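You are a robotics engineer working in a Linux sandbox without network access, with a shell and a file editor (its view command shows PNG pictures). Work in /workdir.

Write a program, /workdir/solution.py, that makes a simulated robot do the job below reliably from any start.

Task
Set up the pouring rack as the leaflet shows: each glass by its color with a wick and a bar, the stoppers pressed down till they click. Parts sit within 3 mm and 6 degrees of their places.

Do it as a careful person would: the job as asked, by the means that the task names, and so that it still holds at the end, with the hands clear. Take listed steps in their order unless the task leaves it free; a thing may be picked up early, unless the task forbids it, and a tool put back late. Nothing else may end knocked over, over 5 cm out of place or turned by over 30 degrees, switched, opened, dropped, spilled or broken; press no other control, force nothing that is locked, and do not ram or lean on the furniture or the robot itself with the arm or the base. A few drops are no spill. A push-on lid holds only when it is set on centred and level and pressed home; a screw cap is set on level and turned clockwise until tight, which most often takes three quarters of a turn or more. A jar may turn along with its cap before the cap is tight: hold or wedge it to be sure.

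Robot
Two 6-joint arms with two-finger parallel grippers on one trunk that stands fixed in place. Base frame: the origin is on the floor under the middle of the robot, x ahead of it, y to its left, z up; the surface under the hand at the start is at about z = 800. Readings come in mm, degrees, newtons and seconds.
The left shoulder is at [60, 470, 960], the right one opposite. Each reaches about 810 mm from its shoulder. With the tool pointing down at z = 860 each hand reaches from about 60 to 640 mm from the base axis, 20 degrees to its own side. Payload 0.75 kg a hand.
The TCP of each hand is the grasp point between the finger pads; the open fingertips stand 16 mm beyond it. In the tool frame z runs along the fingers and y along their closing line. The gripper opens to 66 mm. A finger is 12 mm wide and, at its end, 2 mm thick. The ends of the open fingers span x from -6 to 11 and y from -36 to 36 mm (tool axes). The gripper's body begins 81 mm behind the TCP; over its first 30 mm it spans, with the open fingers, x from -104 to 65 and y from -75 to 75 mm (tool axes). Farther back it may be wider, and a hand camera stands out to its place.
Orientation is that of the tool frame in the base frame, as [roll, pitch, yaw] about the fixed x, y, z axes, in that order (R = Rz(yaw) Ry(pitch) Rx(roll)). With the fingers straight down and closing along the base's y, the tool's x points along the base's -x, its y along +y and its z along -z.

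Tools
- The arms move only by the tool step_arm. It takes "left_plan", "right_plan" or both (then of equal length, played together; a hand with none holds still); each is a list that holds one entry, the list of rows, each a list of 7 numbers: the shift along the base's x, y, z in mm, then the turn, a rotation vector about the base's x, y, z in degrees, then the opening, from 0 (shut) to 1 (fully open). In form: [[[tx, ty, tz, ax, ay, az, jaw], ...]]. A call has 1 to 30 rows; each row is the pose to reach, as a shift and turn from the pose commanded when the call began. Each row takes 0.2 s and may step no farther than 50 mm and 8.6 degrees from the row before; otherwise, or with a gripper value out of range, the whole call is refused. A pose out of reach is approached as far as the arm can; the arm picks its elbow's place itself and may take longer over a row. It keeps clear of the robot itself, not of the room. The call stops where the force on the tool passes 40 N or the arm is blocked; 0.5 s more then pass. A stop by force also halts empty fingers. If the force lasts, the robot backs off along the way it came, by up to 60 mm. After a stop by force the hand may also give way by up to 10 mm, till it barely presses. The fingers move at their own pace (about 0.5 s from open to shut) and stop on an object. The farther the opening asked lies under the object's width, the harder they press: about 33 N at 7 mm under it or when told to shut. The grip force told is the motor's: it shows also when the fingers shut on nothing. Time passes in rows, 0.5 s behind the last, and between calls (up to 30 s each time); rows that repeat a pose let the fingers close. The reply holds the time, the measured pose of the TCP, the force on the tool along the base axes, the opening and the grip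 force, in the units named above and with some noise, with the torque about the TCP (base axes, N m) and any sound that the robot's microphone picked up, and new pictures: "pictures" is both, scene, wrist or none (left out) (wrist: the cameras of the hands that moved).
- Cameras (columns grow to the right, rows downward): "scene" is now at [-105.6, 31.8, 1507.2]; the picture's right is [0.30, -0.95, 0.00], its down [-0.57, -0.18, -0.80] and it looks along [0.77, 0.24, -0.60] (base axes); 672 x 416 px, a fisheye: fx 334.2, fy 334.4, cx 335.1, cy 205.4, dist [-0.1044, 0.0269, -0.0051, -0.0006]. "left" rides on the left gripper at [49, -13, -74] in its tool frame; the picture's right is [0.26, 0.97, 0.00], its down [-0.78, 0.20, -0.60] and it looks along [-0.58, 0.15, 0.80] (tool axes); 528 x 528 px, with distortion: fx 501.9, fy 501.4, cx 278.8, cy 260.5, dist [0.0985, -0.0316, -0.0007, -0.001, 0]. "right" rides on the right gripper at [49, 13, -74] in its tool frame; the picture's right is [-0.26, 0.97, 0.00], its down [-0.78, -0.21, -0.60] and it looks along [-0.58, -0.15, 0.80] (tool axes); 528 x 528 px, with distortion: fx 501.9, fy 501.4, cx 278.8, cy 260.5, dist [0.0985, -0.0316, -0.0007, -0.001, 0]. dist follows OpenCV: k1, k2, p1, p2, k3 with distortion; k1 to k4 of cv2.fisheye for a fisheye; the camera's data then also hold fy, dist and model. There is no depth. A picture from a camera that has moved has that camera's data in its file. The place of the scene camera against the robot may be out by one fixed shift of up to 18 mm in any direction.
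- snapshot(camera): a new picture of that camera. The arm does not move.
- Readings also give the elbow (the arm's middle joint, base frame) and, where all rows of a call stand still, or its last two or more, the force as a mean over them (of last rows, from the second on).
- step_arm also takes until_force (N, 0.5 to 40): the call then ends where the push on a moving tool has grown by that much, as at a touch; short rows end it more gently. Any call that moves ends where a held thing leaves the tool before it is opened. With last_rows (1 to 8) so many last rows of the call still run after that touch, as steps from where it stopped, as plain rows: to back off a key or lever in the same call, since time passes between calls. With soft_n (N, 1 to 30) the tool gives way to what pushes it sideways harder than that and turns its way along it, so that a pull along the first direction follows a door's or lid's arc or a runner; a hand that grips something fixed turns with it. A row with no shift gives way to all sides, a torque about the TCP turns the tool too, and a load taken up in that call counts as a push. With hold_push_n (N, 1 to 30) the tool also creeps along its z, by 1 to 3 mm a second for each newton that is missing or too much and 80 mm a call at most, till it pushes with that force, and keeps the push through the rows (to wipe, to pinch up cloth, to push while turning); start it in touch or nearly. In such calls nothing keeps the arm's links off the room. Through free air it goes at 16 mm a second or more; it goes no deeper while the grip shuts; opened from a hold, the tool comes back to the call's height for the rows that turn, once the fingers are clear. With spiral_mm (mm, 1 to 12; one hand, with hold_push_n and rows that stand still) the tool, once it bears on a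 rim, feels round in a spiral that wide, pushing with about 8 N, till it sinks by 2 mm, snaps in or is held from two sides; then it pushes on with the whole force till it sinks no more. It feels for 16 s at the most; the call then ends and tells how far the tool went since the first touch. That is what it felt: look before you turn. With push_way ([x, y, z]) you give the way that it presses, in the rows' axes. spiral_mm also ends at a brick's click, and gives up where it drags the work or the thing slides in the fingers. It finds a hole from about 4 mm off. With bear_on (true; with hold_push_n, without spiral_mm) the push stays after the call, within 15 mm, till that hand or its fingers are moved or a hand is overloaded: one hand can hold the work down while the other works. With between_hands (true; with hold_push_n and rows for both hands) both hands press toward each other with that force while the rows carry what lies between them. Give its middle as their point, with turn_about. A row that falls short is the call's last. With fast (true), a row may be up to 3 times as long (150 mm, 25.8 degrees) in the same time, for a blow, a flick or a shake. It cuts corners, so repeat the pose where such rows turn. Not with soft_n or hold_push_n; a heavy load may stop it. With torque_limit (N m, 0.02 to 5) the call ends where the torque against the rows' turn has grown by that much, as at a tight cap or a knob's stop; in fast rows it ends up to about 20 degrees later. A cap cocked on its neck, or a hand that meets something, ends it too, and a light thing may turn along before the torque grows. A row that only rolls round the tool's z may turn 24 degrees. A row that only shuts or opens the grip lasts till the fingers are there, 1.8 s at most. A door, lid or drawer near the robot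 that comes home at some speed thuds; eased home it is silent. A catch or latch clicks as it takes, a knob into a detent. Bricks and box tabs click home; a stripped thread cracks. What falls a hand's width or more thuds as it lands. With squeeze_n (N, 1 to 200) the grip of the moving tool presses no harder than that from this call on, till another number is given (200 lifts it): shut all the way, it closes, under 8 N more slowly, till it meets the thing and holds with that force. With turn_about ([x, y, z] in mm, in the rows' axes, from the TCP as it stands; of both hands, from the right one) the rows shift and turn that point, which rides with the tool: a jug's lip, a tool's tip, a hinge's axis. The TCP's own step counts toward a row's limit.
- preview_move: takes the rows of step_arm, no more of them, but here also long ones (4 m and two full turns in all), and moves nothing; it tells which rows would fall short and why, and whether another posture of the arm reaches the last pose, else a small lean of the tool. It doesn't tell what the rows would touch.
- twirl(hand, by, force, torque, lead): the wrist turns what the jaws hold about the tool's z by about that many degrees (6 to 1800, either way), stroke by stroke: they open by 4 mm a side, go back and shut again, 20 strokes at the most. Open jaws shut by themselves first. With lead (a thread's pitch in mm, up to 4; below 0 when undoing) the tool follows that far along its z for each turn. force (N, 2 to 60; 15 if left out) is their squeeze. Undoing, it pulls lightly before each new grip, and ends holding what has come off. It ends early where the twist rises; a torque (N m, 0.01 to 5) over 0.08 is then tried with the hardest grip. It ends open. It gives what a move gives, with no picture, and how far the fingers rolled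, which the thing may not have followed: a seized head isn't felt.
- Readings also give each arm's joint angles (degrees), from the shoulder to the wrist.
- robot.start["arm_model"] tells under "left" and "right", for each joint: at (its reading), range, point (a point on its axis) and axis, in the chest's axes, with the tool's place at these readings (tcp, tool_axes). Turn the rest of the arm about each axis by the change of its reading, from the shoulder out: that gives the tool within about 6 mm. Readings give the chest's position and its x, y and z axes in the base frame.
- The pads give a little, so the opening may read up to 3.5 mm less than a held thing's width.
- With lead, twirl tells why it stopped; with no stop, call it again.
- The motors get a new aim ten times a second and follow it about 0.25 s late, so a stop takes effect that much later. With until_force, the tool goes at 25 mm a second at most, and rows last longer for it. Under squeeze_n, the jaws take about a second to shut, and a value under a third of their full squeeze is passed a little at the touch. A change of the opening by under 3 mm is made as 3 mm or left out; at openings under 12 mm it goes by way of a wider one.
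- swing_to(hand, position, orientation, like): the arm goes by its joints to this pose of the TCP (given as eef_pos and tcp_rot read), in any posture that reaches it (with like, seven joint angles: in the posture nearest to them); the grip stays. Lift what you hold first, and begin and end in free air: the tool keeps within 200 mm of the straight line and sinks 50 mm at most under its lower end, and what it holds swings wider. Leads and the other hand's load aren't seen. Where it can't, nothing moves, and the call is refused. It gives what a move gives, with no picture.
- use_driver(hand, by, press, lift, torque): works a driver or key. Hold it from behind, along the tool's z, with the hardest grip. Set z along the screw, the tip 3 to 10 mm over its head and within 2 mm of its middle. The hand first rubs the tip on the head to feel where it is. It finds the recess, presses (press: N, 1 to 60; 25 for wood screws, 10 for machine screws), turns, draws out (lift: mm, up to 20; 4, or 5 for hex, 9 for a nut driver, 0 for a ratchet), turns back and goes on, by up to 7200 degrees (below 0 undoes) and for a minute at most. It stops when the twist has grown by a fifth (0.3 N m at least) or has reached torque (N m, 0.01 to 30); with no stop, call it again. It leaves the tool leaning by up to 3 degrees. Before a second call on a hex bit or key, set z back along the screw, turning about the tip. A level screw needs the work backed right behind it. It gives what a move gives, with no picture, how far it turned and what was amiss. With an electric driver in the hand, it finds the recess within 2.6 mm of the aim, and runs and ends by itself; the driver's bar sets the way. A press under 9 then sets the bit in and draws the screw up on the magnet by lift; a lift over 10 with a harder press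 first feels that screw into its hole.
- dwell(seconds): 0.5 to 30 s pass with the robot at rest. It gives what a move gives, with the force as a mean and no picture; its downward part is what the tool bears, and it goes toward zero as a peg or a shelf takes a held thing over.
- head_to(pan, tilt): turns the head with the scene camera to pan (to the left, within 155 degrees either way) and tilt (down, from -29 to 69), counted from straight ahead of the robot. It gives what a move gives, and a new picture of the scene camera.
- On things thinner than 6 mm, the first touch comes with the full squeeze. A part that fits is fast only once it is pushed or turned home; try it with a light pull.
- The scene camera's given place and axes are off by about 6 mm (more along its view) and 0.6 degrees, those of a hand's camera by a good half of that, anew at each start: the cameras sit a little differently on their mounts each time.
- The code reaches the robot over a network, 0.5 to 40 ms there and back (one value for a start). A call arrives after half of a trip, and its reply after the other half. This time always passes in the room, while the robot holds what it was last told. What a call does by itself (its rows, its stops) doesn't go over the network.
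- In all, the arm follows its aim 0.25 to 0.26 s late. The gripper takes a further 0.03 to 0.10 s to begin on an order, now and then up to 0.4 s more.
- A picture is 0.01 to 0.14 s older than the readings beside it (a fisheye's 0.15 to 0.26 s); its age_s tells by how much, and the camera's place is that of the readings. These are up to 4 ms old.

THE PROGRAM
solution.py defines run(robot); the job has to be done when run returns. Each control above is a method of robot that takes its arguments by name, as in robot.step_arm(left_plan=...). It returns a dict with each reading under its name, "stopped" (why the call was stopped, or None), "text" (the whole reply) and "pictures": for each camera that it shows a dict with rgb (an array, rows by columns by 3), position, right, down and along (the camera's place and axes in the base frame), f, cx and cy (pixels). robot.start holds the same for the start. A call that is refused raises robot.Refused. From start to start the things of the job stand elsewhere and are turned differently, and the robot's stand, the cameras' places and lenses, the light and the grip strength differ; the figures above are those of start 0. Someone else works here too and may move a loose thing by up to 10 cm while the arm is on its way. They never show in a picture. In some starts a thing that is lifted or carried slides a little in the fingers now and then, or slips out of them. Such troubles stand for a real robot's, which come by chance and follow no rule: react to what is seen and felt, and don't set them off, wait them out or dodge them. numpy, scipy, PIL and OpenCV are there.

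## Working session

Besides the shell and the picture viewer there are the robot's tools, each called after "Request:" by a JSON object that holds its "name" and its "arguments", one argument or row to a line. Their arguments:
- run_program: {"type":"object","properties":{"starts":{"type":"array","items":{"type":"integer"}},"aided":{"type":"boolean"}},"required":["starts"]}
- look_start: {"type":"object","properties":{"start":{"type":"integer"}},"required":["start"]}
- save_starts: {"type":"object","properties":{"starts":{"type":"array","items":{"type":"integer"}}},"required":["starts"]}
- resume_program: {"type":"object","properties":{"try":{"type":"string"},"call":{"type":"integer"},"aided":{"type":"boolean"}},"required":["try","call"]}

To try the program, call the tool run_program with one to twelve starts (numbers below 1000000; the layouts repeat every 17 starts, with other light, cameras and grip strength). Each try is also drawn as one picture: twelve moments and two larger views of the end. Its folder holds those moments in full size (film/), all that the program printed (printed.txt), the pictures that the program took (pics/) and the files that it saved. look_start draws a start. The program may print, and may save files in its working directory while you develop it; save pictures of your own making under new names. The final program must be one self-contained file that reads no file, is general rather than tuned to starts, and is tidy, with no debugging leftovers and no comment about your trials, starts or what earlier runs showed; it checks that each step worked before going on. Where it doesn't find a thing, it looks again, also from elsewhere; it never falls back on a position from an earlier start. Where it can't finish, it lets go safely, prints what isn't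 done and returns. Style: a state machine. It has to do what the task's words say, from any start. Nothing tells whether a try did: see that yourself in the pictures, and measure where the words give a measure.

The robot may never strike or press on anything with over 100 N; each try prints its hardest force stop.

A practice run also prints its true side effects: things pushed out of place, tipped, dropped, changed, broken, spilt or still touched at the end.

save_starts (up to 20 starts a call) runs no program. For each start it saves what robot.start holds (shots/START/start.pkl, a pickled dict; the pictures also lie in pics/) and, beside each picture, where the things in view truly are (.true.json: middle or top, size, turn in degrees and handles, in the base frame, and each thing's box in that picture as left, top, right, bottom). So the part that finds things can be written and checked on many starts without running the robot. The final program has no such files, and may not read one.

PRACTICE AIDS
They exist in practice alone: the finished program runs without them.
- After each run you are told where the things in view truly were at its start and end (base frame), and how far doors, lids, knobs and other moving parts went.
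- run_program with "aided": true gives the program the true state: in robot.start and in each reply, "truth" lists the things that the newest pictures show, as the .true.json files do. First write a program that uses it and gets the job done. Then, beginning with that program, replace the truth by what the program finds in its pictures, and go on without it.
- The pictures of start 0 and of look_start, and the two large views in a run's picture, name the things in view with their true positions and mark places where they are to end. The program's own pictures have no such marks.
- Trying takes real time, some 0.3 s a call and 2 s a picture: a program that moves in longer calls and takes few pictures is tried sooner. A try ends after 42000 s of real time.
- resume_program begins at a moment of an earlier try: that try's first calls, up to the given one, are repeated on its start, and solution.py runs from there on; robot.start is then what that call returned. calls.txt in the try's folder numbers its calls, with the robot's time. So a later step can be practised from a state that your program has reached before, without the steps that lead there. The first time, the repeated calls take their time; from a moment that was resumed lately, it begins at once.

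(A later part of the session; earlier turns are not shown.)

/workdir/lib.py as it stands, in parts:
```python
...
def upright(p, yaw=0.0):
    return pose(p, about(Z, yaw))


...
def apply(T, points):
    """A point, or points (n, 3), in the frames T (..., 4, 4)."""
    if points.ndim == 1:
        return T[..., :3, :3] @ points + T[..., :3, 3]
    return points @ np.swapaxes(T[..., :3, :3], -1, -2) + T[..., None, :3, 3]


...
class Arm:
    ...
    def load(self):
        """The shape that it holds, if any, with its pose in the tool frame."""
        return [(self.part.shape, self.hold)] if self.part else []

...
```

```bash
cd /workdir && cat src/25_parts.py; ls runs/038_start95 runs/038_start95/pics | head -30; grep -n "truly" -r runs/*/printed.txt | head -3
```

```text
# ------------------------------------------------------------------------- the set and the hand

TABLE, MAT_THICKNESS, RACK_TOP, RACK_FLOOR = 800.0, 8.0, 28.0, 16.0
GLASS_FLOOR, RIM, WICK_LENGTH, BAR_FEET, BAR_HEIGHT = 7.0, 65.0, 99.0, 5.5, 12.0
MARKER_HEAD = 86 * Z
SEATS = {"teal": (48, -48), "pink": (48, 48), "purple": (-48, -48), "yellow": (-48, 48)}
DOTS = {"teal": (17, -79), "pink": (17, 79), "purple": (-79, -79), "yellow": (-79, 79)}

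RACK = Shape([block((-95, 95), (-95, 95), (0, RACK_TOP))],
             [Taper(RACK_FLOOR, 24.8, RACK_TOP, 24.8, at) for at in SEATS.values()]
             + [Taper(RACK_FLOOR, 5.4, RACK_TOP, 5.4)],
             [ring(np.r_[at, RACK_TOP], 8, 2.5) for at in DOTS.values()], spacing=4)
MAT = Shape([block((-102.5, 102.5), (-160, 160), (0, MAT_THICKNESS))], spacing=7)
HOLDER = Shape([block((-15, 15), (-15, 15), (0, 12))], [Taper(1, 6, 12, 6)])
HOLDER_ON_MAT = pose([56, -125, MAT_THICKNESS])
LEAFLET = Shape([Hull([(x + back, y, z) for x, z in ((0, 5), (148.5, 262)) for y in (-210, 210) for back in (0, 1)])],
                spacing=12)

# Room that the hands keep out of: the table, the robot's base plate, all that stands beside and behind
# the leaflet, a berth round the marker, which tips at a touch, and, while parts are unaccounted for, the
# layer that they may stand in.
TABLETOP = Shape([block((0, 1200), (-1200, 1200), (-40, 0)), block((-300, 195), (-1200, 1200), (-40, 42))], spacing=600)
BACKGROUND = Shape([block((25, 300), (210, 1000), (0, 95)),
                    Hull([(x, y, z) for x, z in ((0, 0), (180, 310), (400, 310), (400, 0)) for y in (-230, 1000)])],
                   spacing=25)
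BERTH = Shape([Taper(0, 10, 77, 10), block((-23, 23), (-12, 12), (70, 104))], spacing=6)
UNSEEN = Shape([block((0, 1200), (-1200, 1200), (0, 125))], spacing=600)

FULL_OPENING = 66.0
FINGERTIPS = np.array([2.5, 0, 16.5])
HAND = Shape([block((-22, 22), (-75, 75), (-112, -78)), block((-32, 32), (-42, 42), (-235, -100)),
              block((40, 68), (-26, 26), (-95, -70)),
              Hull([(x, y, z) for x, z in ((-25, -95), (-72, -92), (-104, -105), (-108, -150), (-25, -165))
                    for y in (-24, 24)])], spacing=20)


@lru_cache(maxsize=None)
def fingers(opening):
    """The fingers in the tool frame, at an opening in whole mm."""
    blade = [(x, y, 16.5) for x in (-2.5, 7.6) for y in (0, 2)] + \
            [(x, y, -47) for x in (-15, 24.5) for y in (0, 23)] + [(x, 0, -66) for x in (-18, 13)]
    root = [(x, y, z) for x, z in ((-15, -45), (19, -37), (26, -41), (29, -47), (26, -56), (21, -81), (-21, -81))
            for y in (7, 30)]
    shape = Shape([Hull(np.add(corners, [0, opening / 2, 0]) * [1, side, 1])
                   for corners in (blade, root) for side in (-1, 1)], spacing=20)
    shape.skin = np.vstack([shape.skin, *(solid.corners for solid in shape.solids)])
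    return shape


@lru_cache(maxsize=None)
def knuckles(opening):
    """Room for the fingers' roots, which pass close by the parts in the rack when the hand is low."""
    span = opening / 2 + np.array([8, 31])
    return Shape([block((-27, 29), side * span, (-81, -44)) for side in (-1, 1)], spacing=12)


class Grip:
    """A way to hold a part: the fingers lean from its axis and pass `depth` beyond a point of it.

    `fault` is what speaks against it when the part is to be set into the rack, `risk` what does so anywhere.
    """

    def __init__(self, point, depth, lean, width, opening, fault=np.inf, azimuth=0, roll=0, risk=0):
        self.pose = pose(point, pointing(azimuth, lean) @ about(Z, roll)) @ pose(depth * Z - FINGERTIPS)
        self.width, self.opening, self.fault, self.risk = width, opening, fault, risk

    def fits(self, reading):
        """Whether the fingers, whose pads give a little, are as far apart as the part is wide."""
        return max(self.width - 5, 0.6) < reading < self.width + 2.5


class Kind:
    """A kind of part.

    It has turns that leave it alike, ways to rest (upright first), grips, and points that show its
    colour, which `tint` tells from others. It comes into the rack from `start` above its place,
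    where it may be off by `leeway`, and engages at `entry`. `mouth` is its hole for a wick.
    """

    def __init__(self, name, count, shape, alike, falls, grips, start, entry, leeway,
                 mouth=None, swatch=(), tint=None):
        self.name, self.count, self.shape, self.grips = name, count, shape, grips
        self.start, self.entry, self.leeway, self.mouth = start, entry, leeway, mouth
        self.round, self.turns = alike < 180, upright(np.zeros(3), np.arange(0, 360, alike))
        self.swatch, self.tint, self.rests = np.reshape(swatch, (-1, 3)), tint, [np.eye(4)]
        for T in (pose(R=rot(fall)) for fall in falls):
            self.rests.append(shifted(T, -np.r_[T[:2, :3] @ shape.centre, apply(T, shape.skin)[:, 2].min()]))

    def yaws(self, rest, step=7.5):
        """The turns that make a difference to it as it rests so."""
        return np.arange(0, 360 if 45 < tilt(rest) < 135 else 1 if self.round else 180, step)


def sine(angle):
    return np.sin(np.radians(angle))


LEANS = (-48, -30, -15, 0, 12, 24, 35, 42, 52)
FLIPS = (-135, -90, 90, 135)

GLASS = Kind(
    "glass", 4, Shape([Taper(1.7, 24, RIM, 25)], [Taper(GLASS_FLOOR, 21, RIM, 21.9)], spacing=2.5), 15, [(0, 89, 0)],
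    [Grip((0, 0, 48), 8.5, lean, 49.5, FULL_OPENING, (lean / 30) ** 2 + 3 * (lean < -40))
     for lean in LEANS + FLIPS],
    start=14, entry=14, leeway=1.3, swatch=ring(50 * Z, 23, 12)[:, :3])
WICK = Kind(
    "wick", 4, Shape([Taper(0, 10, 0.6, 10), Taper(0.6, 1.9, 5.7, 1.9), Taper(5.7, 1.3, 94, 1.3),
                      Taper(94, 1.3, WICK_LENGTH, 0.5)], spacing=1.5), 15, [(0, 95.4, 0)],
    [Grip((0, 0, 88), 8.5, lean, 2.6, 30, (lean / 12) ** 2) for lean in LEANS]
    + [Grip((0, 0, 25), 3, lean, 2.6, 26) for lean in (-90, -52, 45, 90)],
    start=45, entry=4, leeway=1.5, swatch=np.outer(np.arange(12, 90, 3), Z))
BAR = Kind(
    "bar", 4, Shape([block((-34, 34), (-5.5, 5.5), (BAR_FEET, BAR_HEIGHT)), block((-34, -27), (-5.5, 5.5), (0, 6)),
                     block((27, 34), (-5.5, 5.5), (0, 6)), Taper(BAR_FEET, 8, BAR_HEIGHT, 8)],
                    [Taper(BAR_FEET, 2, BAR_HEIGHT, 2), Taper(BAR_FEET, 5, 11, 2)], spacing=1.3),
    180, [(0, 90, 0), (180, 0, 0), (90, 0, 0)],
    [Grip((-29.5, 0, 4.75 + abs(2.25 - 5 * sine(lean))), 0, lean, 11, 26, ((lean - 28) / 20) ** 2)
     for lean in LEANS if lean >= 0]
    + [Grip((-19, 0, 3 + 5 * abs(sine(lean))), 0, lean, 11, 19, azimuth=azimuth)
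       for lean in (-30, 0, 35) for azimuth in (0, 180)]
    + [Grip((-28, 0, 9.5 - 4.5 * abs(sine(lean))), 0, lean, 11, 22) for lean in (125, 140, 160, 180, 205)]
    + [Grip((-29.5, 0, 6), depth, 90, 12, 22, azimuth=side * azimuth, roll=roll)
       for side in (-1, 1) for azimuth, depth in ((45, 0), (85, 3)) for roll in (-90, 90)],
    start=41, entry=6.5, leeway=2, mouth=BAR_FEET * Z, swatch=[(x, 0, 9) for x in (-24, -17, -10, 10, 17, 24)],
    tint=lambda red, green, blue: (red > 80) & (red > 0.93 * green))
STOPPER = Kind(
    "stopper", 4, Shape([Taper(0, 8, 10.5, 8), Taper(10.5, 8, 15, 5)], [Taper(0, 1.5, 15, 1.5), Taper(0, 3.6, 3, 1.5)],
                        [ring(15 * Z, 1.5, 0.2)], spacing=0.8),
    15, [(0, 90, 0), (180, 0, 0)],
    [Grip((3 * sine(lean), 0, 2.6 + 5 * abs(sine(lean))), 0, lean, 16, 30, ((lean - 24) / 25) ** 2) for lean in LEANS]
    + [Grip((3 * sine(lean), 0, height), 0, lean, 16, 24) for lean in FLIPS for height in (4, 7.6, 10)]
    + [Grip((3 * sine(lean), 0, 5.5), -1, lean, 16, 21, risk=3) for lean in (-110, -90, -70, 70, 90, 110)]
    + [Grip((0, 0, 7.5), depth, 90, 15, opening, roll=roll, risk=risk)
       for depth, opening, risk in ((3, 24, 0), (1, 20, 3)) for roll in (-90, 90)],
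    start=34.5, entry=3, leeway=1.6, mouth=0 * Z,
    swatch=np.vstack([ring(z * Z, r, 2)[:, :3] for z, r in ((1.5, 6.8), (9, 6.8), (14, 4.4))]),
    tint=lambda red, green, blue: red > 1.6 * green)
MARKER = Kind(
    "marker", 1, Shape([Taper(0, 5, 77, 5), block((-16.8, 16.8), (-5.9, 5.9), (75.7, 98.8))], spacing=1.8),
    180, [(89.3, 0, 0)],
    [Grip(MARKER_HEAD, 12, lean, 11.8, 34, fault)
     for lean, fault in ((-30, 5), (-15, 1), (-8, 0), (0, 0), (8, 1.5), (20, 7), (35, 9), (52, 12))]
    + [Grip(MARKER_HEAD, 12, lean, 33.6, 56, fault, 90)
       for lean, fault in ((-30, 5), (-15, 1), (-8, 0), (0, 0), (12, 0), (19, 0.5), (24, 2), (35, 8))]
    + [Grip((0, 0, 84), depth, lean, 33.6, 48, 8 - depth, 90) for lean in (-52, 42, 52, 90) for depth in (1, -2)],
    start=14, entry=14, leeway=1.1,
    swatch=[(x, 0, 90) for x in (-9, 0, 9)], tint=lambda red, green, blue: (red < 1.5 * blue) & (blue < 133))
KINDS = (GLASS, BAR, STOPPER, MARKER, WICK)
runs/038_start95:
calls.txt
film
film.png
log.pkl
pics
printed.txt
solution.py
trace.txt

runs/038_start95/pics:
000_left.json
000_left.png
000_right.json
000_right.png
000_scene.json
000_scene.png
004_scene.json
004_scene.png
007_right.json
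007_right.png
009_right.json
009_right.png
012_right.json
012_right.png
014_right.json
014_right.png
017_right.json
017_right.png
019_right.json
```

```bash
cd /workdir/tmp && export OMP_NUM_THREADS=1 OPENBLAS_NUM_THREADS=1 && cat st.py; cat v.py; cat > col.py <<'E'
from st import *
import glob
for run in sys.argv[1:]:
    try: L=load(run)
    except Exception as e: print(run,'x'); continue
    last={}
    for n,kw,r,t in L:
        for x in r.get('truth',[]): 
            if 'glass' in x['name'] and 'board' not in x['name'] or x['name']=='pouring rack': last[x['name']]=x
    if 'pouring rack' not in last: continue
    rack=last.pop('pouring rack'); T=upright(rack['centre'],rack['yaw']+90)
    s=int(run.split('start')[-1])
    print(run[-12:],s%17,rack['yaw'],{k.split()[0]:tuple(int(v) for v in np.round(apply(inv(T),np.array([x['centre']]))[0][:2]/48)) for k,x in sorted(last.items())})
E
python3 col.py ../runs/038_* ../runs/037_* ../runs/029_*
```

```text
"""job_at(run,i): the Job as it stood after call i"""
import sys,os; sys.path.insert(0,'/workdir'); sys.path.insert(0,'/workdir/tmp')
from dv import *
from scipy.optimize import least_squares
class Fake:
    class Refused(Exception): pass
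    def __init__(s,start): s.start=start
def cal_params(L,arm):
    for n,kw,r,t in L[::-1]:
        if 'cal' in r: return r['cal'][arm.side]
    rows=[]
    for n,kw,r,t in L:
        if r.get('side')==arm.side and t not in('overview','calibrate') and 'tool' in r:
            arm.read(r); rows.append((arm.q,r['tool']))
    q,T=map(np.array,zip(*rows[::3]))
    p=least_squares(lambda p:np.r_[untwist(inv(T)@arm.cal.tool(q,p)).ravel(),1e-3*p],np.zeros(24)).x
    r=[r for n,kw,r,t in L if 'cam' in r and arm.side in r['pictures'] and t!='calibrate'][-1]
    p[18:]=untwist(inv(arm.cal.nominal_mount)@inv(r['tool'])@r['cam']); return p
def job_at(L,i):
    J=Job(Fake(L[0][2])); b=J.bench
    for arm in J.arms:
        arm.cal.params=cal_params(L,arm)
        arm.read([r for n,kw,r,t in L[:i+1] if arm.side+'_eef_pos' in r][-1]); arm.sounds=[]
    J.arm=[a for a in J.arms if a.side==[r['side'] for n,kw,r,t in L[:i+1] if 'side' in r][-1]][0]
    B=[r['bench'] for n,kw,r,t in L[:i+1] if 'bench' in r][-1]; b.rack,b.mats,b.leaflet=B['rack'],B['mats'],B['leaflet']
    for (k,T,s),placed in zip(B['parts'],B['placed']):
        p=Part(KIND[k],T); p.seat=s; b.parts.append(p)
        if placed:
            pl=min((pl for st in J.steps for pl in st if pl.kind is p.kind),key=lambda pl:norm((b.rack@pl.local-T)[:3,3])); pl.part=p; p.place=pl
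    return J
"""v.py RUN a b [cols] [size]: the looks between calls a..b with the held part and fits drawn"""
import sys; sys.path.insert(0,'/workdir')
from dv import *
L=load(sys.argv[1]); idx=[]
for tok in sys.argv[2].split(','):
    a,*b=tok.split('-'); idx+=range(int(a),int(b[0] if b else a)+1)
cols=int(sys.argv[3]) if len(sys.argv)>3 else 4; size=int(sys.argv[4]) if len(sys.argv)>4 else 380
ims=[]
for i in idx:
    n,kw,r,t=L[i]
    if 'cam' not in r: continue
    v=view_of(r); items=[]
    if r.get('held'): v.riders=v.riders[:1]; items.append((KIND[r['held']].shape,r['tool']@r['hold']))
    for name,T,m in r.get('fits',[])[-3:]:
        if name=='rack': items.append((RACK,T))
        if name in KIND and name!=r.get('held'): items.append((KIND[name].shape,T))
    if len(sys.argv)>5 and sys.argv[5]=='rack' and all(s is not RACK for s,_ in items): items.append((RACK,[T for x in L[:i+1] for nm,T,m in x[2].get('fits',[]) if nm=='rack'][-1])); v=view_of(r); v.riders=v.riders[:1]
    if len(sys.argv)>5 and sys.argv[5]=='raw': items=[]
    im=cv2.resize(draw(v,items),(size,size),interpolation=cv2.INTER_AREA); cv2.putText(im,f'{i} {t} w{r["width"]}',(4,14),0,.45,(255,255,0),1,cv2.LINE_AA); ims.append(im)
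sheet(ims,'/workdir/tmp/a.png',cols=cols)
/038_start89 4 -90.0 {'pink': (1, 1), 'purple': (-1, -1), 'teal': (1, -1), 'yellow': (-1, 1)}
/038_start92 7 -91.0 {'pink': (1, 1), 'purple': (-1, -1), 'teal': (1, -1), 'yellow': (-1, 1)}
/038_start95 10 -86.0 {'pink': (-1, -1), 'purple': (-1, 1), 'teal': (1, -1), 'yellow': (1, 1)}
/037_start68 0 -94.0 {'pink': (1, 1), 'purple': (-1, -1), 'teal': (1, -1), 'yellow': (-1, 1)}
/037_start69 1 -92.0 {'pink': (-1, 1), 'purple': (-1, -1), 'teal': (1, -1), 'yellow': (1, 1)}
/037_start70 2 -89.0 {'pink': (1, 1), 'purple': (-1, -1), 'teal': (1, -1), 'yellow': (-1, 1)}
/037_start71 3 -87.0 {'pink': (1, 1), 'purple': (-1, -1), 'teal': (1, -1), 'yellow': (-1, 1)}
/037_start72 4 -90.0 {'pink': (1, 1), 'purple': (-1, -1), 'teal': (1, -1), 'yellow': (-1, 1)}
/037_start73 5 -90.0 {'pink': (-1, 1), 'purple': (-1, -1), 'teal': (1, -1), 'yellow': (1, 1)}
/037_start74 6 7.0 {'pink': (1, 1), 'purple': (-1, -1), 'teal': (1, -1), 'yellow': (-1, 1)}
/037_start75 7 -91.0 {'pink': (1, 1), 'purple': (-1, -1), 'teal': (1, -1), 'yellow': (-1, 1)}
/037_start76 8 -88.0 {'pink': (1, 1), 'purple': (-1, -1), 'teal': (1, -1), 'yellow': (-1, 1)}
/037_start77 9 -87.0 {'pink': (1, 1), 'purple': (-1, -1), 'teal': (1, -1), 'yellow': (-1, 1)}
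/037_start78 10 -86.0 {'pink': (1, 1), 'purple': (-1, -1), 'teal': (1, -1), 'yellow': (-1, 1)}
/037_start79 11 -93.0 {'pink': (1, 1), 'purple': (-1, -1), 'teal': (1, -1), 'yellow': (-1, 1)}
/029_start39 5 -90.0 {'pink': (1, 1), 'purple': (-1, -1), 'teal': (1, -1), 'yellow': (-1, 1)}
/029_start45 11 -93.0 {'pink': (1, 1), 'purple': (-1, -1), 'teal': (1, -1), 'yellow': (-1, 1)}
/029_start49 15 -90.0 {'pink': (1, 1), 'purple': (-1, -1), 'teal': (1, -1), 'yellow': (-1, 1)}
/029_start54 3 -87.0 {'pink': (1, 1), 'purple': (-1, -1), 'teal': (1, -1), 'yellow': (-1, 1)}
/029_start55 4 -90.0 {'pink': (1, 1), 'purple': (-1, -1), 'teal': (1, -1), 'yellow': (-1, 1)}
/029_start56 5 -90.0 {'pink': (1, 1), 'purple': (-1, -1), 'teal': (1, -1), 'yellow': (-1, 1)}
/029_start57 6 7.0 {'pink': (1, 1), 'purple': (-1, -1), 'teal': (1, -1), 'yellow': (-1, 1)}
/029_start58 7 -91.0 {'pink': (1, 1), 'purple': (-1, -1), 'teal': (1, -1), 'yellow': (-1, 1)}
/029_start59 8 -88.0 {'pink': (1, 1), 'purple': (-1, -1), 'teal': (1, -1), 'yellow': (-1, 1)}
/029_start60 9 -87.0 {'pink': (1, 1), 'purple': (-1, -1), 'teal': (1, -1), 'yellow': (-1, 1)}
/029_start61 10 -86.0 {'pink': (1, 1), 'purple': (-1, -1), 'teal': (1, -1), 'yellow': (-1, 1)}
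/029_start62 11 -93.0 {'pink': (1, 1), 'purple': (-1, -1), 'teal': (1, -1), 'yellow': (-1, 1)}
```

```bash
cd /workdir/tmp && export OMP_NUM_THREADS=1 OPENBLAS_NUM_THREADS=1; ls -d ../runs/0{18,19,21,22,23,24,25,26,27,28,30,31,32,33,34,35,36}_* | tr '\n' ' ' | head -c 3000; echo; python3 col.py $(ls -d ../runs/0{18,19,21,22,23,24,25,26,27,28,30,31,32,33,34,35,36}_*) | grep -v "{'pink': (1, 1), 'purple': (-1, -1), 'teal': (1, -1), 'yellow': (-1, 1)}"; cat ../rec.py ../dv.py
```

```text
../runs/018_start0 ../runs/018_start1 ../runs/018_start2 ../runs/019_start1 ../runs/019_start13 ../runs/019_start2 ../runs/019_start4 ../runs/019_start6 ../runs/019_start7 ../runs/021_start19 ../runs/021_start20 ../runs/021_start22 ../runs/021_start24 ../runs/021_start25 ../runs/021_start26 ../runs/021_start27 ../runs/021_start28 ../runs/021_start29 ../runs/021_start31 ../runs/021_start32 ../runs/021_start33 ../runs/022_start22 ../runs/022_start25 ../runs/022_start26 ../runs/022_start28 ../runs/022_start29 ../runs/022_start33 ../runs/022_start34 ../runs/022_start35 ../runs/022_start38 ../runs/022_start40 ../runs/022_start41 ../runs/022_start47 ../runs/023_start22 ../runs/023_start26 ../runs/023_start28 ../runs/023_start29 ../runs/023_start33 ../runs/023_start34 ../runs/023_start35 ../runs/023_start38 ../runs/023_start40 ../runs/023_start41 ../runs/023_start47 ../runs/023_start48 ../runs/024_start28 ../runs/025_start36 ../runs/025_start37 ../runs/025_start39 ../runs/025_start42 ../runs/025_start43 ../runs/025_start44 ../runs/025_start45 ../runs/025_start46 ../runs/025_start49 ../runs/025_start50 ../runs/025_start51 ../runs/025_start52 ../runs/026_start39 ../runs/027_start36 ../runs/027_start42 ../runs/027_start49 ../runs/027_start51 ../runs/028_start53 ../runs/030_start55 ../runs/031_start55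 ../runs/032_start54 ../runs/032_start55 ../runs/032_start63 ../runs/032_start64 ../runs/032_start65 ../runs/032_start66 ../runs/033_start55 ../runs/034_start55 ../runs/035_start55 ../runs/036_start67 
s/018_start1 1 -92.0 {'pink': (1, 1), 'purple': (1, 7), 'teal': (2, 9), 'yellow': (-3, 11)}
../runs/022_start22 x
../runs/022_start26 x
../runs/022_start28 x
../runs/022_start29 x
../runs/022_start33 x
../runs/022_start34 x
../runs/022_start35 x
../runs/022_start38 x
../runs/022_start40 x
../runs/022_start41 x
/026_start39 5 -90.0 {'pink': (2, 3), 'purple': (1, 7), 'teal': (1, 9), 'yellow': (1, 5)}
/027_start36 2 -89.0 {'pink': (1, 4), 'purple': (2, 7), 'teal': (2, 9), 'yellow': (1, 5)}
/027_start42 8 -88.0 {'pink': (1, 3), 'purple': (1, 7), 'teal': (1, 10), 'yellow': (0, 5)}
/027_start49 15 -90.0 {'pink': (1, 3), 'purple': (0, 6), 'teal': (1, 9), 'yellow': (2, 6)}
/027_start51 0 -94.0 {'pink': (2, 4), 'purple': (1, 7), 'teal': (1, 9), 'yellow': (1, 6)}
../runs/030_start55 x
import pickle,glob,json
class Rec:
    """dev: records all replies; replays those of an earlier run up to a call"""
    def __init__(s,robot,replay=None):
        s.robot=robot; s.start=robot.start; s.Refused=robot.Refused; s.tag=''; s.old=[]
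        if replay:
            d=f'/workdir/runs/{replay[0]}'; s.old=pickle.load(open(d+'/log.pkl','rb'))[:replay[1]+1]; s.start=s.old[0][2]
            s.index=[(json.load(open(j)),j[:-4]+'png') for j in glob.glob(d+'/pics/*.json') if 'true' not in j]
        s.log=[('start',{},dict(s.start),'')]
    def full(s,p):
        return p if 'rgb' in p else {**p,'rgb':cv2.imread([f for j,f in s.index if j['position']==list(p['position']) and j.get('age_s')==p.get('age_s')][0])[...,::-1].copy()}
    def __getattr__(s,name):
        def call(**kw):
            if len(s.log)<len(s.old):
                n,_,r,_=s.old[len(s.log)]; assert n==name,(len(s.log),n,name)
                r={**r,'pictures':{k:s.full(p) for k,p in r.get('pictures',{}).items()}}
            else: r=getattr(s.robot,name)(**kw)
            lean={k:{**{a:b for a,b in p.items() if a!='rgb'},'jpg':1} for k,p in r.get('pictures',{}).items()}
            s.log.append((name,kw,{**r,'pictures':lean},s.tag)); return r
        return call
    def save(s): pickle.dump(s.log,open('log.pkl','wb'))
np.set_printoptions(suppress=True,linewidth=200,precision=2)
"""dev drawing helpers"""
import sys; sys.path.insert(0,'/workdir')
from lib import *
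import pickle,time
np.set_printoptions(suppress=True,linewidth=200,precision=2)
def load(run):
    import glob
    f=(glob.glob(f'/workdir/runs/{run}/log.pkl')+glob.glob(f'/workdir/runs/{run}*/log.pkl'))[0]; L=pickle.load(open(f,'rb'))
    for n,kw,r,t in L[1:]:
        for k,p in r.get('pictures',{}).items():
            if 'jpg' in p: r['pictures'][k]=Lazy(p,f)
    return L
class Lazy(dict):
    def __init__(s,p,f): dict.__init__(s,p); s.f=f
    def __missing__(s,k):
        assert k=='rgb'
        import glob,json,os
        d=os.path.dirname(s.f)
        if d not in INDEX: INDEX[d]=[(json.load(open(j)),j[:-4]+'png') for j in glob.glob(d+'/pics/*.json') if 'true' not in j]
        return cv2.imread([f for j,f in INDEX[d] if j['position']==list(s['position']) and j.get('age_s')==s.get('age_s')][0])[...,::-1].copy()
INDEX={}
def head(s):
    import glob
    return load(glob.glob(f'/workdir/runs/01[34]_start{s}')[0].split('/')[-1])
def draw(view,items,zoom=1,crop=None,things=(),text=None,flip=False):
    im=(view.image>>8).astype(np.uint8); o=np.zeros(2)
    if crop is not None:
        c,h=crop; o=np.rint(np.array(c)-h); im=cv2.warpAffine(im,np.float32([[1,0,-o[0]],[0,1,-o[1]]]),(2*h,2*h))
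    im=cv2.resize(im,None,fx=zoom,fy=zoom,interpolation=cv2.INTER_CUBIC)
    cols=[(255,0,255),(0,255,0),(0,200,255),(255,255,0)]
    for k,(shape,T) in enumerate(items):
        e=view.outline(shape,T,things) if isinstance(shape,Shape) else shape
        if len(e)==0: continue
        for p in (view.project(apply(T,e[:,:3]))-o+.5)*zoom-.5:
            if abs(p).max()<1e4: cv2.circle(im,(int(p[0]*16),int(p[1]*16)),14,cols[k%4],-1,cv2.LINE_AA,4)
    if flip: im=np.ascontiguousarray(im[::-1,::-1])
    if text: cv2.putText(im,text,(4,14),0,.45,(255,255,0),1,cv2.LINE_AA)
    return im
def sheet(ims,out,cols=3):
    h=max(i.shape[0] for i in ims);w=max(i.shape[1] for i in ims); rows=(len(ims)+cols-1)//cols
    S=np.zeros((rows*h,min(cols,len(ims))*w,3),np.uint8)
    for k,i in enumerate(ims): S[k//cols*h:k//cols*h+i.shape[0],k%cols*w:k%cols*w+i.shape[1]]=i
    cv2.imwrite(out,S[...,::-1])
KIND={k.name:k for k in KINDS}
def view_of(r):
    side,p=list(r['pictures'].items())[0]; back=inv(r['cam'])@r['tool']
    riders=[(fingers(round(r['width'])),back)]+([(KIND[r['held']].shape,back@r['hold'])] if r.get('held') else [])
    v=View(p,r['cam'],riders); v.side=side; v.r=r; return v
def views_of(L,tag): return [view_of(r) for n,kw,r,t in L if t==tag and 'cam' in r]
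def wrap(angle, period=360.0): return (angle + period / 2) % period - period / 2
```

```bash
cd /workdir && cat src/30_vision.py; grep -n -i "glass\|seat" runs/038_start95/trace.txt | head -30
```

```text
# ------------------------------------------------------------------------------------ vision

def camera_pose(picture):
    u, _, vt = np.linalg.svd(np.c_[picture["right"], picture["down"], picture["along"]])
    return pose(picture["position"], u @ vt)


def sample(image, pixels):
    """The image at a list or a grid of pixels."""
    grid = pixels.astype(np.float32)[:, None] if pixels.ndim == 2 else pixels.astype(np.float32)
    values = cv2.remap(image, grid, None, cv2.INTER_LINEAR, borderMode=cv2.BORDER_REPLICATE) if grid.size else []
    return np.reshape(values, pixels.shape[:-1] + image.shape[2:]).astype(np.float32)


class Lens:
    """A camera, and the shapes (with poses in its axes) that ride in front of it."""

    def __init__(self, picture, riders=()):
        self.riders, self.size = riders, np.array(picture["rgb"].shape[1::-1])
        self.focal = np.array([picture["f"], picture["fy"]])
        self.middle = np.array([picture["cx"], picture["cy"]])
        self.dist, self.fisheye = np.array(picture["dist"]), picture["model"] == "fisheye"

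    def pixels(self, points):
        """Where points given in its axes appear."""
        x, y, z = np.moveaxis(points, -1, 0)
        x, y, k = x / np.maximum(z, 1), y / np.maximum(z, 1), self.dist
        r2 = x * x + y * y + 1e-12
        if self.fisheye:
            angle = np.arctan(r2 ** 0.5)
            scale = angle * np.polyval([*k[::-1], 1], angle ** 2) / r2 ** 0.5
            return np.stack([x * scale, y * scale], -1) * self.focal + self.middle
        scale = np.polyval([k[4], k[1], k[0], 1], np.minimum(r2, 1.5))
        bent = [x * scale + 2 * k[2] * x * y + k[3] * (r2 + 2 * x * x),
                y * scale + 2 * k[3] * x * y + k[2] * (r2 + 2 * y * y)]
        return np.stack(bent, -1) * self.focal + self.middle

    def shows(self, cameras, points, things=(), border=4):
        """Which points it shows from each of some poses, unhidden by the riders and the things."""
        local = apply(inv(cameras), points)
        pixels = self.pixels(local)
        shown = ((pixels > border) & (pixels < self.size - 1 - border)).all(-1)
        points, eyes = np.broadcast_arrays(points, cameras[..., None, :3, 3])
        for group, targets, origins, margin in ((self.riders, local, 0 * local, 0.6), (things, points, eyes, -0.2)):
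            for shape, T in group:
                shown[shown] = ~shape.hides(apply(inv(T), targets[shown]), apply(inv(T), origins[shown]), margin)
        return shown


class View(Lens):
    """A picture and the true pose of its camera."""

    def __init__(self, picture, camera, riders=()):
        super().__init__(picture, riders)
        self.pose = camera
        self.image = cv2.GaussianBlur(picture["rgb"].astype(np.uint16) * 256, (0, 0), 0.7)
        self.light = cv2.GaussianBlur(cv2.transform(picture["rgb"], np.full((1, 3), 1 / 3)), (0, 0), 5)
        shade = np.log(self.image[:, ::3] / 256 + 25)
        self.grain = max(float(np.median(norm(shade[2:] - shade[:-2], axis=-1))), 0.015)

    def project(self, points):
        return self.pixels((points - self.pose[:3, 3]) @ self.pose[:3, :3])

    def rgb(self, pixels):
        return sample(self.image, pixels) / 256

    def shade(self, pixels):
        return np.log(self.rgb(pixels) + 25)

    def outline(self, shape, T, things):
        edges = shape.outline(apply(inv(T), self.pose[:3, 3]))
        return edges[self.shows(self.pose, apply(T, edges[:, :3]), things)]

    def colours(self, points, things):
        """The colours of those points that it shows."""
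        return self.rgb(self.project(points[self.shows(self.pose, points, things)]))

    def ridge(self, points, aside, things):
        """Of those points of a line that it shows from the side, which differ in colour from what lies around."""
        across = np.cross(unit(points[-1] - points[0]), unit(points[0] - self.pose[:3, 3]))
        points = points[self.shows(self.pose, points, things) & (norm(across) > 0.18)]
        across = aside * unit(across)
        left, middle, right = (self.shade(self.project(points + side * across)) for side in (-1, 0, 1))
        contrast = np.minimum(norm(middle - left, axis=1), norm(middle - right, axis=1))
        return contrast > np.maximum(0.15, 1.5 * norm(left - right, axis=1))

    def profiles(self, edges, T, offsets):
        """The contrast across each edge at offsets (px) from it, and how far it moves as T is twisted."""
        pixels = self.project(apply(T, edges[:, :3]))
        along = unit(self.project(apply(T, edges[:, :3] + 0.05 * edges[:, 3:])) - pixels)
        across = np.c_[along[:, 1], -along[:, 0]]
        moved = self.project(apply(T @ twist(0.01 * np.eye(6)), edges[:, :3])) - pixels
        grid = pixels[:, None] + offsets[:, None] * across[:, None]
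        steps = [self.rgb(grid + (aside * along + across)[:, None])
                 - self.rgb(grid + (aside * along - across)[:, None]) for aside in (-2, 0, 2)]
        contrast = norm(np.mean(steps, 0), axis=-1) - 0.7 * norm(np.std(steps, 0), axis=-1)
        noise = 3 * self.grain * (sample(self.light, pixels)[:, None] + 25)
        return np.maximum(contrast, 0) / noise, (moved * across).sum(-1).T / 0.01


class Fit:
    """The pose at which a shape's edges match those in some views.

    `prior` is the covariance of the guess. `matched` is the share of the visible edges that were
    found, `worst` that share in the view where it is least. Neighbouring points of an edge err
    alike, so they count as no more than so many `clues`.
    """

    def __init__(self, shape, guess, prior, views, things=(), clues=np.inf):
        self.shape, self.pose, self.guess, self.views, self.clues = shape, guess, guess, views, clues
        self.covariance, self.firmness, self.found = prior, inv(prior), []
        self.matched = self.worst = 0.0
        for stage in (self.search, self.refine):
            self.edges = [view.outline(shape, self.pose, things) for view in views]
            if sum(map(len, self.edges)) < 10:
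                return
            stage()

    def profiles(self, offsets, every=1):
        pairs = [view.profiles(edges[::every], self.pose, offsets)
                 for view, edges in zip(self.views, self.edges) if len(edges)]
        return (np.vstack(column) for column in zip(*pairs))

    def search(self):
        """Narrows a cloud of trial poses down on the best match."""
        draws = np.random.default_rng(0).normal(size=(3000, 6))
        cloud, offsets = self.covariance * 1.7, np.arange(-50.0, 51)
        for _ in range(6):
            contrast, slopes = self.profiles(offsets, sum(map(len, self.edges)) // 200 + 1)
            trials = draws @ np.linalg.cholesky(cloud).T
            shifts = trials @ slopes.T
            blur = np.clip(shifts.std() / 6, 0.7, 4)
            reward = cv2.GaussianBlur(contrast ** 2 / (1 + contrast ** 2), (0, 1), blur)
            scores = reward[np.arange(len(reward)), np.clip(np.rint(shifts) + 50, 0, 100).astype(int)].mean(1)
            strayed = untwist(inv(self.guess) @ self.pose) + trials
            best = trials[np.argsort(np.log(scores + 1e-6) - 0.008 * (strayed @ self.firmness * strayed).sum(1))[-30:]]
            self.pose = self.pose @ twist(best[-8:].mean(0))
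            cloud = np.cov(best.T) + 0.1 * cloud

    def refine(self):
        """Moves each edge onto the nearest peak of contrast, discounting those that disagree with the rest."""
        offsets = np.arange(-5, 5.1, 0.5)
        inner = offsets[1:-1]
        for window in (2.5, 2.0, 1.5, 1.5):
            contrast, slopes = self.profiles(offsets)
            before, peak, after = contrast[:, :-2], contrast[:, 1:-1], contrast[:, 2:]
            weighted = np.sqrt(peak) * (peak >= np.maximum(before, after)) * np.exp(-0.5 * (inner / window) ** 2)
            pick = np.arange(len(peak)), weighted.argmax(1)
            before, peak, after = before[pick], peak[pick], after[pick]
            found = inner[pick[1]] + 0.25 * np.clip((before - after) / (before - 2 * peak + after - 1e-6), -1, 1)
            trust = peak ** 2 / (1 + peak ** 2) * (weighted[pick] > 0)
            strayed, step = untwist(inv(self.guess) @ self.pose), np.zeros(6)
            for _ in range(5):
                misses = found - slopes @ step
                weights = trust * min(1, self.clues / len(trust)) / (1 + (misses / (0.4 * window)) ** 2) ** 2
                self.covariance = inv(slopes.T * weights @ slopes + self.firmness)
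                step = self.covariance @ (slopes.T @ (weights * found) - self.firmness @ strayed)
            self.pose = self.pose @ twist(step)
        hits = (abs(misses) < 1.2) & (trust > 0.35)
        by_view = np.split(hits, np.cumsum([len(edges) for edges in self.edges]))
        self.matched, self.worst = hits.mean(), min(some.mean() for some in by_view if len(some) > 4)
        self.found = [edges[some] for edges, some in zip(self.edges, by_view)]

    def share(self, picks):
        """The share that was found of those edges that a test picks."""
        found, edges = (sum(picks(rows).sum() for rows in lists) for lists in (self.found, self.edges))
        return found / max(edges, 1)

    def explained(self):
        """How many pixels of the views lie at the edges that were found, each counted once."""
        total = 0
        for view, edges in zip(self.views, self.found):
            ends = edges[:, None, :3] + self.shape.spacing * edges[:, None, 3:] * [[-0.5], [0.5]]
            mask = np.zeros(view.size[::-1], np.uint8)
            total += cv2.polylines(mask, list(np.int32(view.project(apply(self.pose, ends)))), False, 1, 3).sum()
        return total


def scan(view, shape, levels, centre, reach, yaws, rest=np.eye(4), step=2.0, count=1):
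    """Scores and poses, best first, at which the shape's outline from above matches the view.

    The search covers a square that reaches so far from `centre`, with the shape resting on each of the levels.
    """
    face = shape.outline(apply(inv(rest), 1e5 * Z))
    points, ways = apply(rest, face[:, :3]), face[:, 3:] @ rest[:3, :3].T
    height = points[(norm(points[:, :2], axis=1) + 0.01 * points[:, 2]).argmax(), 2]
    points, ways = (rows[abs(points[:, 2] - height) < 6] for rows in (points, ways))
    rim = int(norm(points[:, :2], axis=1).max() / step) + 2
    cells = int(reach / step)
    offsets = np.arange(-cells - rim, cells + rim + 1) * step
    ground = np.stack(np.meshgrid(centre[0] + offsets, centre[1] + offsets, 0.0, indexing="ij"), -1)[:, :, 0]
    trials, scores = list(itertools.product(levels, yaws)), []
    for level in levels:
        pixels = view.project(ground + (level + height) * Z)
        flat = view.shade(pixels)
        slope = (cv2.Sobel(flat, cv2.CV_32F, 0, 1) + 1j * cv2.Sobel(flat, cv2.CV_32F, 1, 0)) / 4
        field = (slope ** 2).sum(-1) / ((abs(slope) ** 2).sum(-1) + (4 * view.grain) ** 2)
        field *= ((pixels > 3) & (pixels < view.size - 4)).all(-1)
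        field = cv2.GaussianBlur(np.dstack([field.real, field.imag]).astype(np.float32), (0, 0), 0.6)
        for yaw in yaws:
            R = about(Z, yaw)
            i, j = np.rint((points @ R.T)[:, :2] / step + rim).astype(int).T
            doubled = 2 * np.radians(heading(ways @ R.T) + 90)
            stencil = np.zeros((2 * rim + 1, 2 * rim + 1, 2), np.float32)
            np.add.at(stencil, (i, j), np.c_[np.cos(doubled), np.sin(doubled)] / len(points))
            scores.append(cv2.matchTemplate(field, stencil, cv2.TM_CCORR))
    best, which, poses = np.max(scores, 0), np.argmax(scores, 0), []
    for _ in range(count):
        i, j = np.unravel_index(best.argmax(), best.shape)
        level, yaw = trials[which[i, j]]
        poses.append((best[i, j], upright(ground[i + rim, j + rim] + level * Z, yaw) @ rest))
        cv2.circle(best, (int(j), int(i)), int(0.7 * rim), -1.0, -1)
    return poses
7:locate@109 pink glass left w50 lean -15 from [493. 255. 841.] tilt 0.0 to glass of the pink seat
8:     fit glass 2 0.87/0.83 [0.1 -0.1 -0.2 -0.3 -0.0 -0.0]
10:     fit glass 1 0.92/0.92 [0.0 0.0 -0.0 0.1 0.2 -0.0]
21:seat@137
24:     fit glass 2 0.90/0.89 [0.1 0.4 -0.1 -0.1 -0.2 -0.0]
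25:     fit glass 2 0.90/0.89 [0.1 0.4 -0.1 -0.1 -0.2 -0.0]
27:locate@143 teal glass left w50 lean 35 from [520. 411. 841.] tilt 0.0 to glass of the teal seat
28:     fit glass 2 0.76/0.56 [0.0 -0.4 0.6 -0.2 0.4 -0.0]
30:     fit glass 1 0.98/0.98 [-0.2 0.1 -0.4 0.0 -0.1 0.0]
41:seat@172
44:     fit glass 2 0.98/0.97 [0.6 -0.3 -0.1 -0.0 -0.2 -0.0]
45:     fit glass 2 0.98/0.97 [0.6 -0.3 -0.1 0.0 -0.1 0.0]
47:locate@178 yellow glass left w50 lean 0 from [468. 324. 841.] tilt 0.0 to glass of the yellow seat
48:     fit glass 2 0.96/0.95 [-0.3 -0.0 -0.1 -0.1 0.2 -0.0]
50:     fit glass 1 0.97/0.97 [0.2 0.0 -0.1 0.1 0.1 0.0]
61:seat@207
64:     fit glass 2 0.87/0.84 [0.2 0.7 -0.6 0.2 -0.1 0.0]
65:     fit glass 2 0.87/0.84 [0.1 0.6 -0.7 0.2 -0.1 0.0]
67:locate@213 purple glass left w50 lean 24 from [437. 164. 841.] tilt 0.0 to glass of the purple seat
68:     fit glass 2 0.98/0.96 [-0.4 -0.3 0.0 -0.2 0.1 0.0]
70:     fit glass 1 1.00/1.00 [0.1 0.0 0.2 -0.3 0.2 -0.0]
83:seat@249
86:     fit glass 2 0.88/0.84 [0.7 0.3 -0.0 -0.0 -0.3 0.0]
87:     fit glass 2 0.88/0.83 [0.7 0.3 -0.0 -0.0 -0.2 0.0]
89:locate@255 pink wick left w3 lean -15 from [362. 175. 857.] tilt 0.0 to wick of the pink seat
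111:     fit glass 2 0.93/0.90 [0.1 -0.2 -0.2 -0.2 0.0 0.0]
116:seat@281
134:seat@311
137:locate@314 teal wick right w3 lean 24 from [330. 109. 851.] tilt 0.0 to wick of the teal seat
146:     fit glass 2 0.97/0.97 [0.1 0.4 0.2 -0.1 0.0 0.0]
```

```bash
cd /workdir/tmp && export OMP_NUM_THREADS=1 OPENBLAS_NUM_THREADS=1 && cat ../dev.py; for d in src_029 src_032 src_035; do echo == $d; grep -n -A3 "dots\b" $d/*.py | head -50; done; cat b1.py
```

```text
REPLAY=None
import time,builtins
TRACE=open('trace.txt','w')
def tr(*a): print(*a,file=TRACE,flush=True)
def f1(v): return '['+' '.join('%.1f'%x for x in np.ravel(v))+']'
_look=Arm.look
def look(self):
    n=len(self.robot.log); tk=self.taken
    try: return _look(self)
    finally:
        self.robot.log[n][2].update(cam=self.tool@self.cal.mount(),tool=self.tool,width=self.width,hold=self.hold,held=self.part and self.part.kind.name)
        if self.part: tr('   hold@%d'%n,f1(untwist(self.hold@JOB.move.grip.pose)),'w',self.width,'SLIDE' if self.taken is not tk else '')
Arm.look=look
_fit=Fit.__init__
NAMES={id(RACK):'rack',id(MAT):'mat',id(LEAFLET):'leaflet',**{id(k.shape):k.name for k in KINDS}}
def fit(self,shape,guess,prior,views,things=(),**k):
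    _fit(self,shape,guess,prior,views,things,**k); R=JOB.robot
    if R.tag not in('overview','calibrate','survey','search') and not k:
        d=np.r_[apply(self.pose,shape.centre[None])[0]-apply(guess,shape.centre[None])[0],rotvec(self.pose[:3,:3]@guess[:3,:3].T)]
        tr('     fit',NAMES[id(shape)],len(views),'%.2f/%.2f'%(self.matched,self.worst),f1(d))
        R.log[-1][2].setdefault('fits',[]).append((NAMES[id(shape)],self.pose,self.matched))
Fit.__init__=fit
_ci=Arm.close_in
def close_in(self,point,target,R,height):
    _ci(self,point,target,R,height); tr('   close_in off',f1(self.off(point,target)),'rot',f1(rotvec(self.tool[:3,:3]@R.T)),'F',self.force,'q',self.q.round())
Arm.close_in=close_in
_cmd=Arm.command
def command(self,rows,rest=2,**how):
    try: _cmd(self,rows,rest,**how)
    finally:
        r=self.robot.log[-1][2]; r.update(tool=self.tool,side=self.side)
        if how: tr('   cmd@%d'%(len(self.robot.log)-1),'spiral F',self.force)
        if r.get('heard'): tr('   cmd@%d'%(len(self.robot.log)-1),r.get('heard'),'F',self.force)
Arm.command=command
_low=Arm.lower
def lower(self,point,target,**k):
    F=self.force; _low(self,point,target,**k); tr('   lower off',f1(self.off(point,target)),'dF %.1f'%(self.force-F))
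Arm.lower=lower
_add=Calibration.add
def add(self,q,known,seen,cov):
    self.errs=getattr(self,'errs',[])+[norm(untwist(inv(known)@self.tool(q)@self.mount()@seen)[:3])]
    _add(self,q,known,seen,cov)
Calibration.add=add
def traced(name):
    f=getattr(Job,name)
    def g(self):
        self.robot.tag=name; t=time.process_time(); n=len(self.robot.log); m=self.move
        tr(f'{name}@{n-1}',*([m.part,m.arm.side,'w%.0f lean'%m.grip.width,round(np.degrees(np.arctan2(m.grip.pose[2,0],-m.grip.pose[2,2]))),'from',m.part.centre.round(),'tilt',tilt(m.part.pose).round(),'to',m.place or m.to[:3,3].round()] if name=='locate' else []))
        try: return f(self)
        except Trouble as e: tr('TROUBLE',name,len(self.robot.log)-1,e); raise
        except Exception as e:
            import traceback; tr('TROUBLE EXC',name,traceback.format_exc()); print('EXC',traceback.format_exc()[-600:]); raise
        finally:
            self.robot.log[-1][2]['bench']=dict(rack=self.bench.rack,mats=list(self.bench.mats),leaflet=self.bench.leaflet,parts=[(p.kind.name,p.pose,p.seat) for p in self.bench.parts if not p.held],placed=[bool(p.place) for p in self.bench.parts if not p.held])
            self.robot.log[-1][2]['cal']={a.side:a.cal.params for a in self.arms}
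            if name=='calibrate': tr('  ',*[f1(getattr(a.cal,'errs',[])) for a in self.arms])
            if time.process_time()-t>8: tr('   cpu %.0f'%(time.process_time()-t))
    g.__name__=name
    setattr(Job,name,g)
for name in 'overview calibrate survey choose locate pick carry thread slide insert probe seat release verify inspect recover search audit finish put_down let_go'.split():
    if hasattr(Job,name): traced(name)
def run(robot):
    global JOB
    R=Rec(robot,REPLAY); JOB=Job(R)
    try: JOB.run()
    finally:
        R.save(); import resource; print('calls',len(R.log),'cpu %.0f'%time.process_time(),'MB',resource.getrusage(0).ru_maxrss>>10)
== src_029
src_029/50_bench.py:60:        self.dots, self.written_off = {}, Counter()
src_029/50_bench.py-61-
src_029/50_bench.py-62-    def missing(self):
src_029/50_bench.py-63-        """How many parts of each kind are still to be found."""
--
src_029/55_find.py:165:        hues, dots = (np.diff(np.log(np.array(colours) + 10)) for colours in
src_029/55_find.py:166:                      ([glass.colour for glass in glasses], [bench.dots[seat] for seat in seats]))
src_029/55_find.py:167:        for i, j in zip(*linear_sum_assignment(norm(hues[:, None] - dots, axis=-1) ** 2)):
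src_029/55_find.py-168-            glasses[i].seat = seats[j]
src_029/55_find.py-169-    return moved
--
src_029/70_job.py:126:        """Each arm learns from pictures of the rack where its tool truly is. They show the dots' colours, too."""
src_029/70_job.py-127-        rack = self.bench.rack
src_029/70_job.py-128-        for arm in reversed(self.arms):
src_029/70_job.py-129-            self.use(arm)
--
src_029/70_job.py:141:        self.bench.dots = {seat: colour(views, apply(rack, ring(np.r_[at, RACK_TOP], 4, 2)[:, :3]), ())
src_029/70_job.py-142-                           for seat, at in DOTS.items()}
src_029/70_job.py-143-        return self.survey
src_029/70_job.py-144-
== src_032
src_032/50_bench.py:67:        self.dots, self.written_off = {}, Counter()
src_032/50_bench.py-68-
src_032/50_bench.py-69-    def missing(self):
src_032/50_bench.py-70-        """How many parts of each kind are still to be found."""
--
src_032/55_find.py:169:        hues, dots = (np.diff(np.log(np.array(colours) + 10)) for colours in
src_032/55_find.py:170:                      ([glass.colour for glass in glasses], [bench.dots[seat] for seat in seats]))
src_032/55_find.py:171:        for i, j in zip(*linear_sum_assignment(norm(hues[:, None] - dots, axis=-1) ** 2)):
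src_032/55_find.py-172-            glasses[i].seat = seats[j]
src_032/55_find.py-173-    return moved
--
src_032/70_job.py:135:        """Each arm learns from pictures of the rack where its tool truly is. They show the dots' colours, too."""
src_032/70_job.py-136-        rack = self.bench.rack
src_032/70_job.py-137-        for arm in reversed(self.arms):
src_032/70_job.py-138-            self.use(arm)
--
src_032/70_job.py:150:        self.bench.dots = {seat: colour(views, apply(rack, ring(np.r_[at, RACK_TOP], 4, 2)[:, :3]), ())
src_032/70_job.py-151-                           for seat, at in DOTS.items()}
src_032/70_job.py-152-        return self.survey
src_032/70_job.py-153-
== src_035
src_035/50_bench.py:67:        self.dots, self.written_off = {}, Counter()
src_035/50_bench.py-68-
src_035/50_bench.py-69-    def missing(self):
src_035/50_bench.py-70-        """How many parts of each kind are still to be found."""
--
src_035/55_find.py:183:        hues, dots = (np.diff(np.log(np.array(colours) + 10)) for colours in
src_035/55_find.py:184:                      ([glass.colour for glass in glasses], [bench.dots[seat] for seat in seats]))
src_035/55_find.py:185:        for i, j in zip(*linear_sum_assignment(norm(hues[:, None] - dots, axis=-1) ** 2)):
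src_035/55_find.py-186-            glasses[i].seat = seats[j]
src_035/55_find.py-187-    return moved
--
src_035/70_job.py:135:        """Each arm learns from pictures of the rack where its tool truly is. They show the dots' colours, too."""
src_035/70_job.py-136-        rack = self.bench.rack
src_035/70_job.py-137-        for arm in reversed(self.arms):
src_035/70_job.py-138-            self.use(arm)
--
src_035/70_job.py:150:        self.bench.dots = {seat: colour(views, apply(rack, ring(np.r_[at, RACK_TOP], 4, 2)[:, :3]), ())
src_035/70_job.py-151-                           for seat, at in DOTS.items()}
src_035/70_job.py-152-        return self.survey
src_035/70_job.py-153-
"""b1.py RUNS: survey benchmark; merits of true and false candidates"""
from st import *
import lib,io
from multiprocessing import Pool
np.set_printoptions(precision=0)
def scene(run):
    L=load(run); i=max(i for i,x in enumerate(L) if x[3]=='survey'); B=L[i][2]['bench']
    b=Bench(); b.rack,b.mats,b.leaflet=B['rack'],B['mats'],B['leaflet']
    views=views_of(L,'survey'); truth=[]; rack=[x for x in L[0][2]['truth'] if x['name']=='pouring rack'][0]
    G=b.rack@inv(upright([*rack['centre'][:2],800],rack['yaw']+round((heading(b.rack[:3,0])-rack['yaw'])/90)*90))
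    for n,kw,r,t in L[:i+1]:
        if t=='survey':
            for x in r.get('truth',[]):
                k=x['name'].split()[-1]
                if k in KIND:
                    c=apply(G,np.array([x['centre']]))[0]
                    if not any(kk==k and norm(c-cc)<6 for kk,cc,_ in truth): truth.append((k,c,x['tilt']))
    b.dots={s:np.ones(3) for s in SEATS}
    return b,views,truth
def one(run):
    b,views,truth=scene(run); cand=[]; _bf=lib.best_fit
    def bf(bench,kind,T,seen,things):
        T,sure=_bf(bench,kind,T,seen,things); cand.append((kind,T,sure,len(seen))); return T,sure
    lib.best_fit=bf; t=time.process_time(); take_stock(b,views,b.loose()); lib.best_fit=_bf
    def true(kind,T): return [x for x in truth if x[0]==kind.name and norm((x[1]-apply(T,kind.shape.centre[None])[0])[:2])<12]
    out=f'{run[2:]} {len(views)}v {time.process_time()-t:.0f}s'
    for kind in KINDS:
        got=[(p,[c for c in cand if c[1] is p.pose][0]) for p in b.parts if p.kind is kind]
        good=[c[2] for p,c in got if true(kind,p.pose)]; bad=[c[2] for c in cand if c[0] is kind and not true(kind,c[1])]
        out+=f' | {kind.name[0]} {min(good,default=0):.2f} {max(bad,default=0):.2f}'
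        for p,c in got:
            if not true(kind,p.pose): out+=f' FALSE{p.centre}t{tilt(p.pose):.0f}v{c[3]}'
            elif kind is STOPPER and abs(tilt(p.pose)-true(kind,p.pose)[0][2])>30: out+=f' TILT{tilt(p.pose):.0f}'
        if len(good)<kind.count: out+=f' MISS{kind.count-len(good)}'
    return out
if __name__=='__main__':
    with Pool(2) as P:
        for o in P.imap(one,sys.argv[1:]): print(o,flush=True)
```

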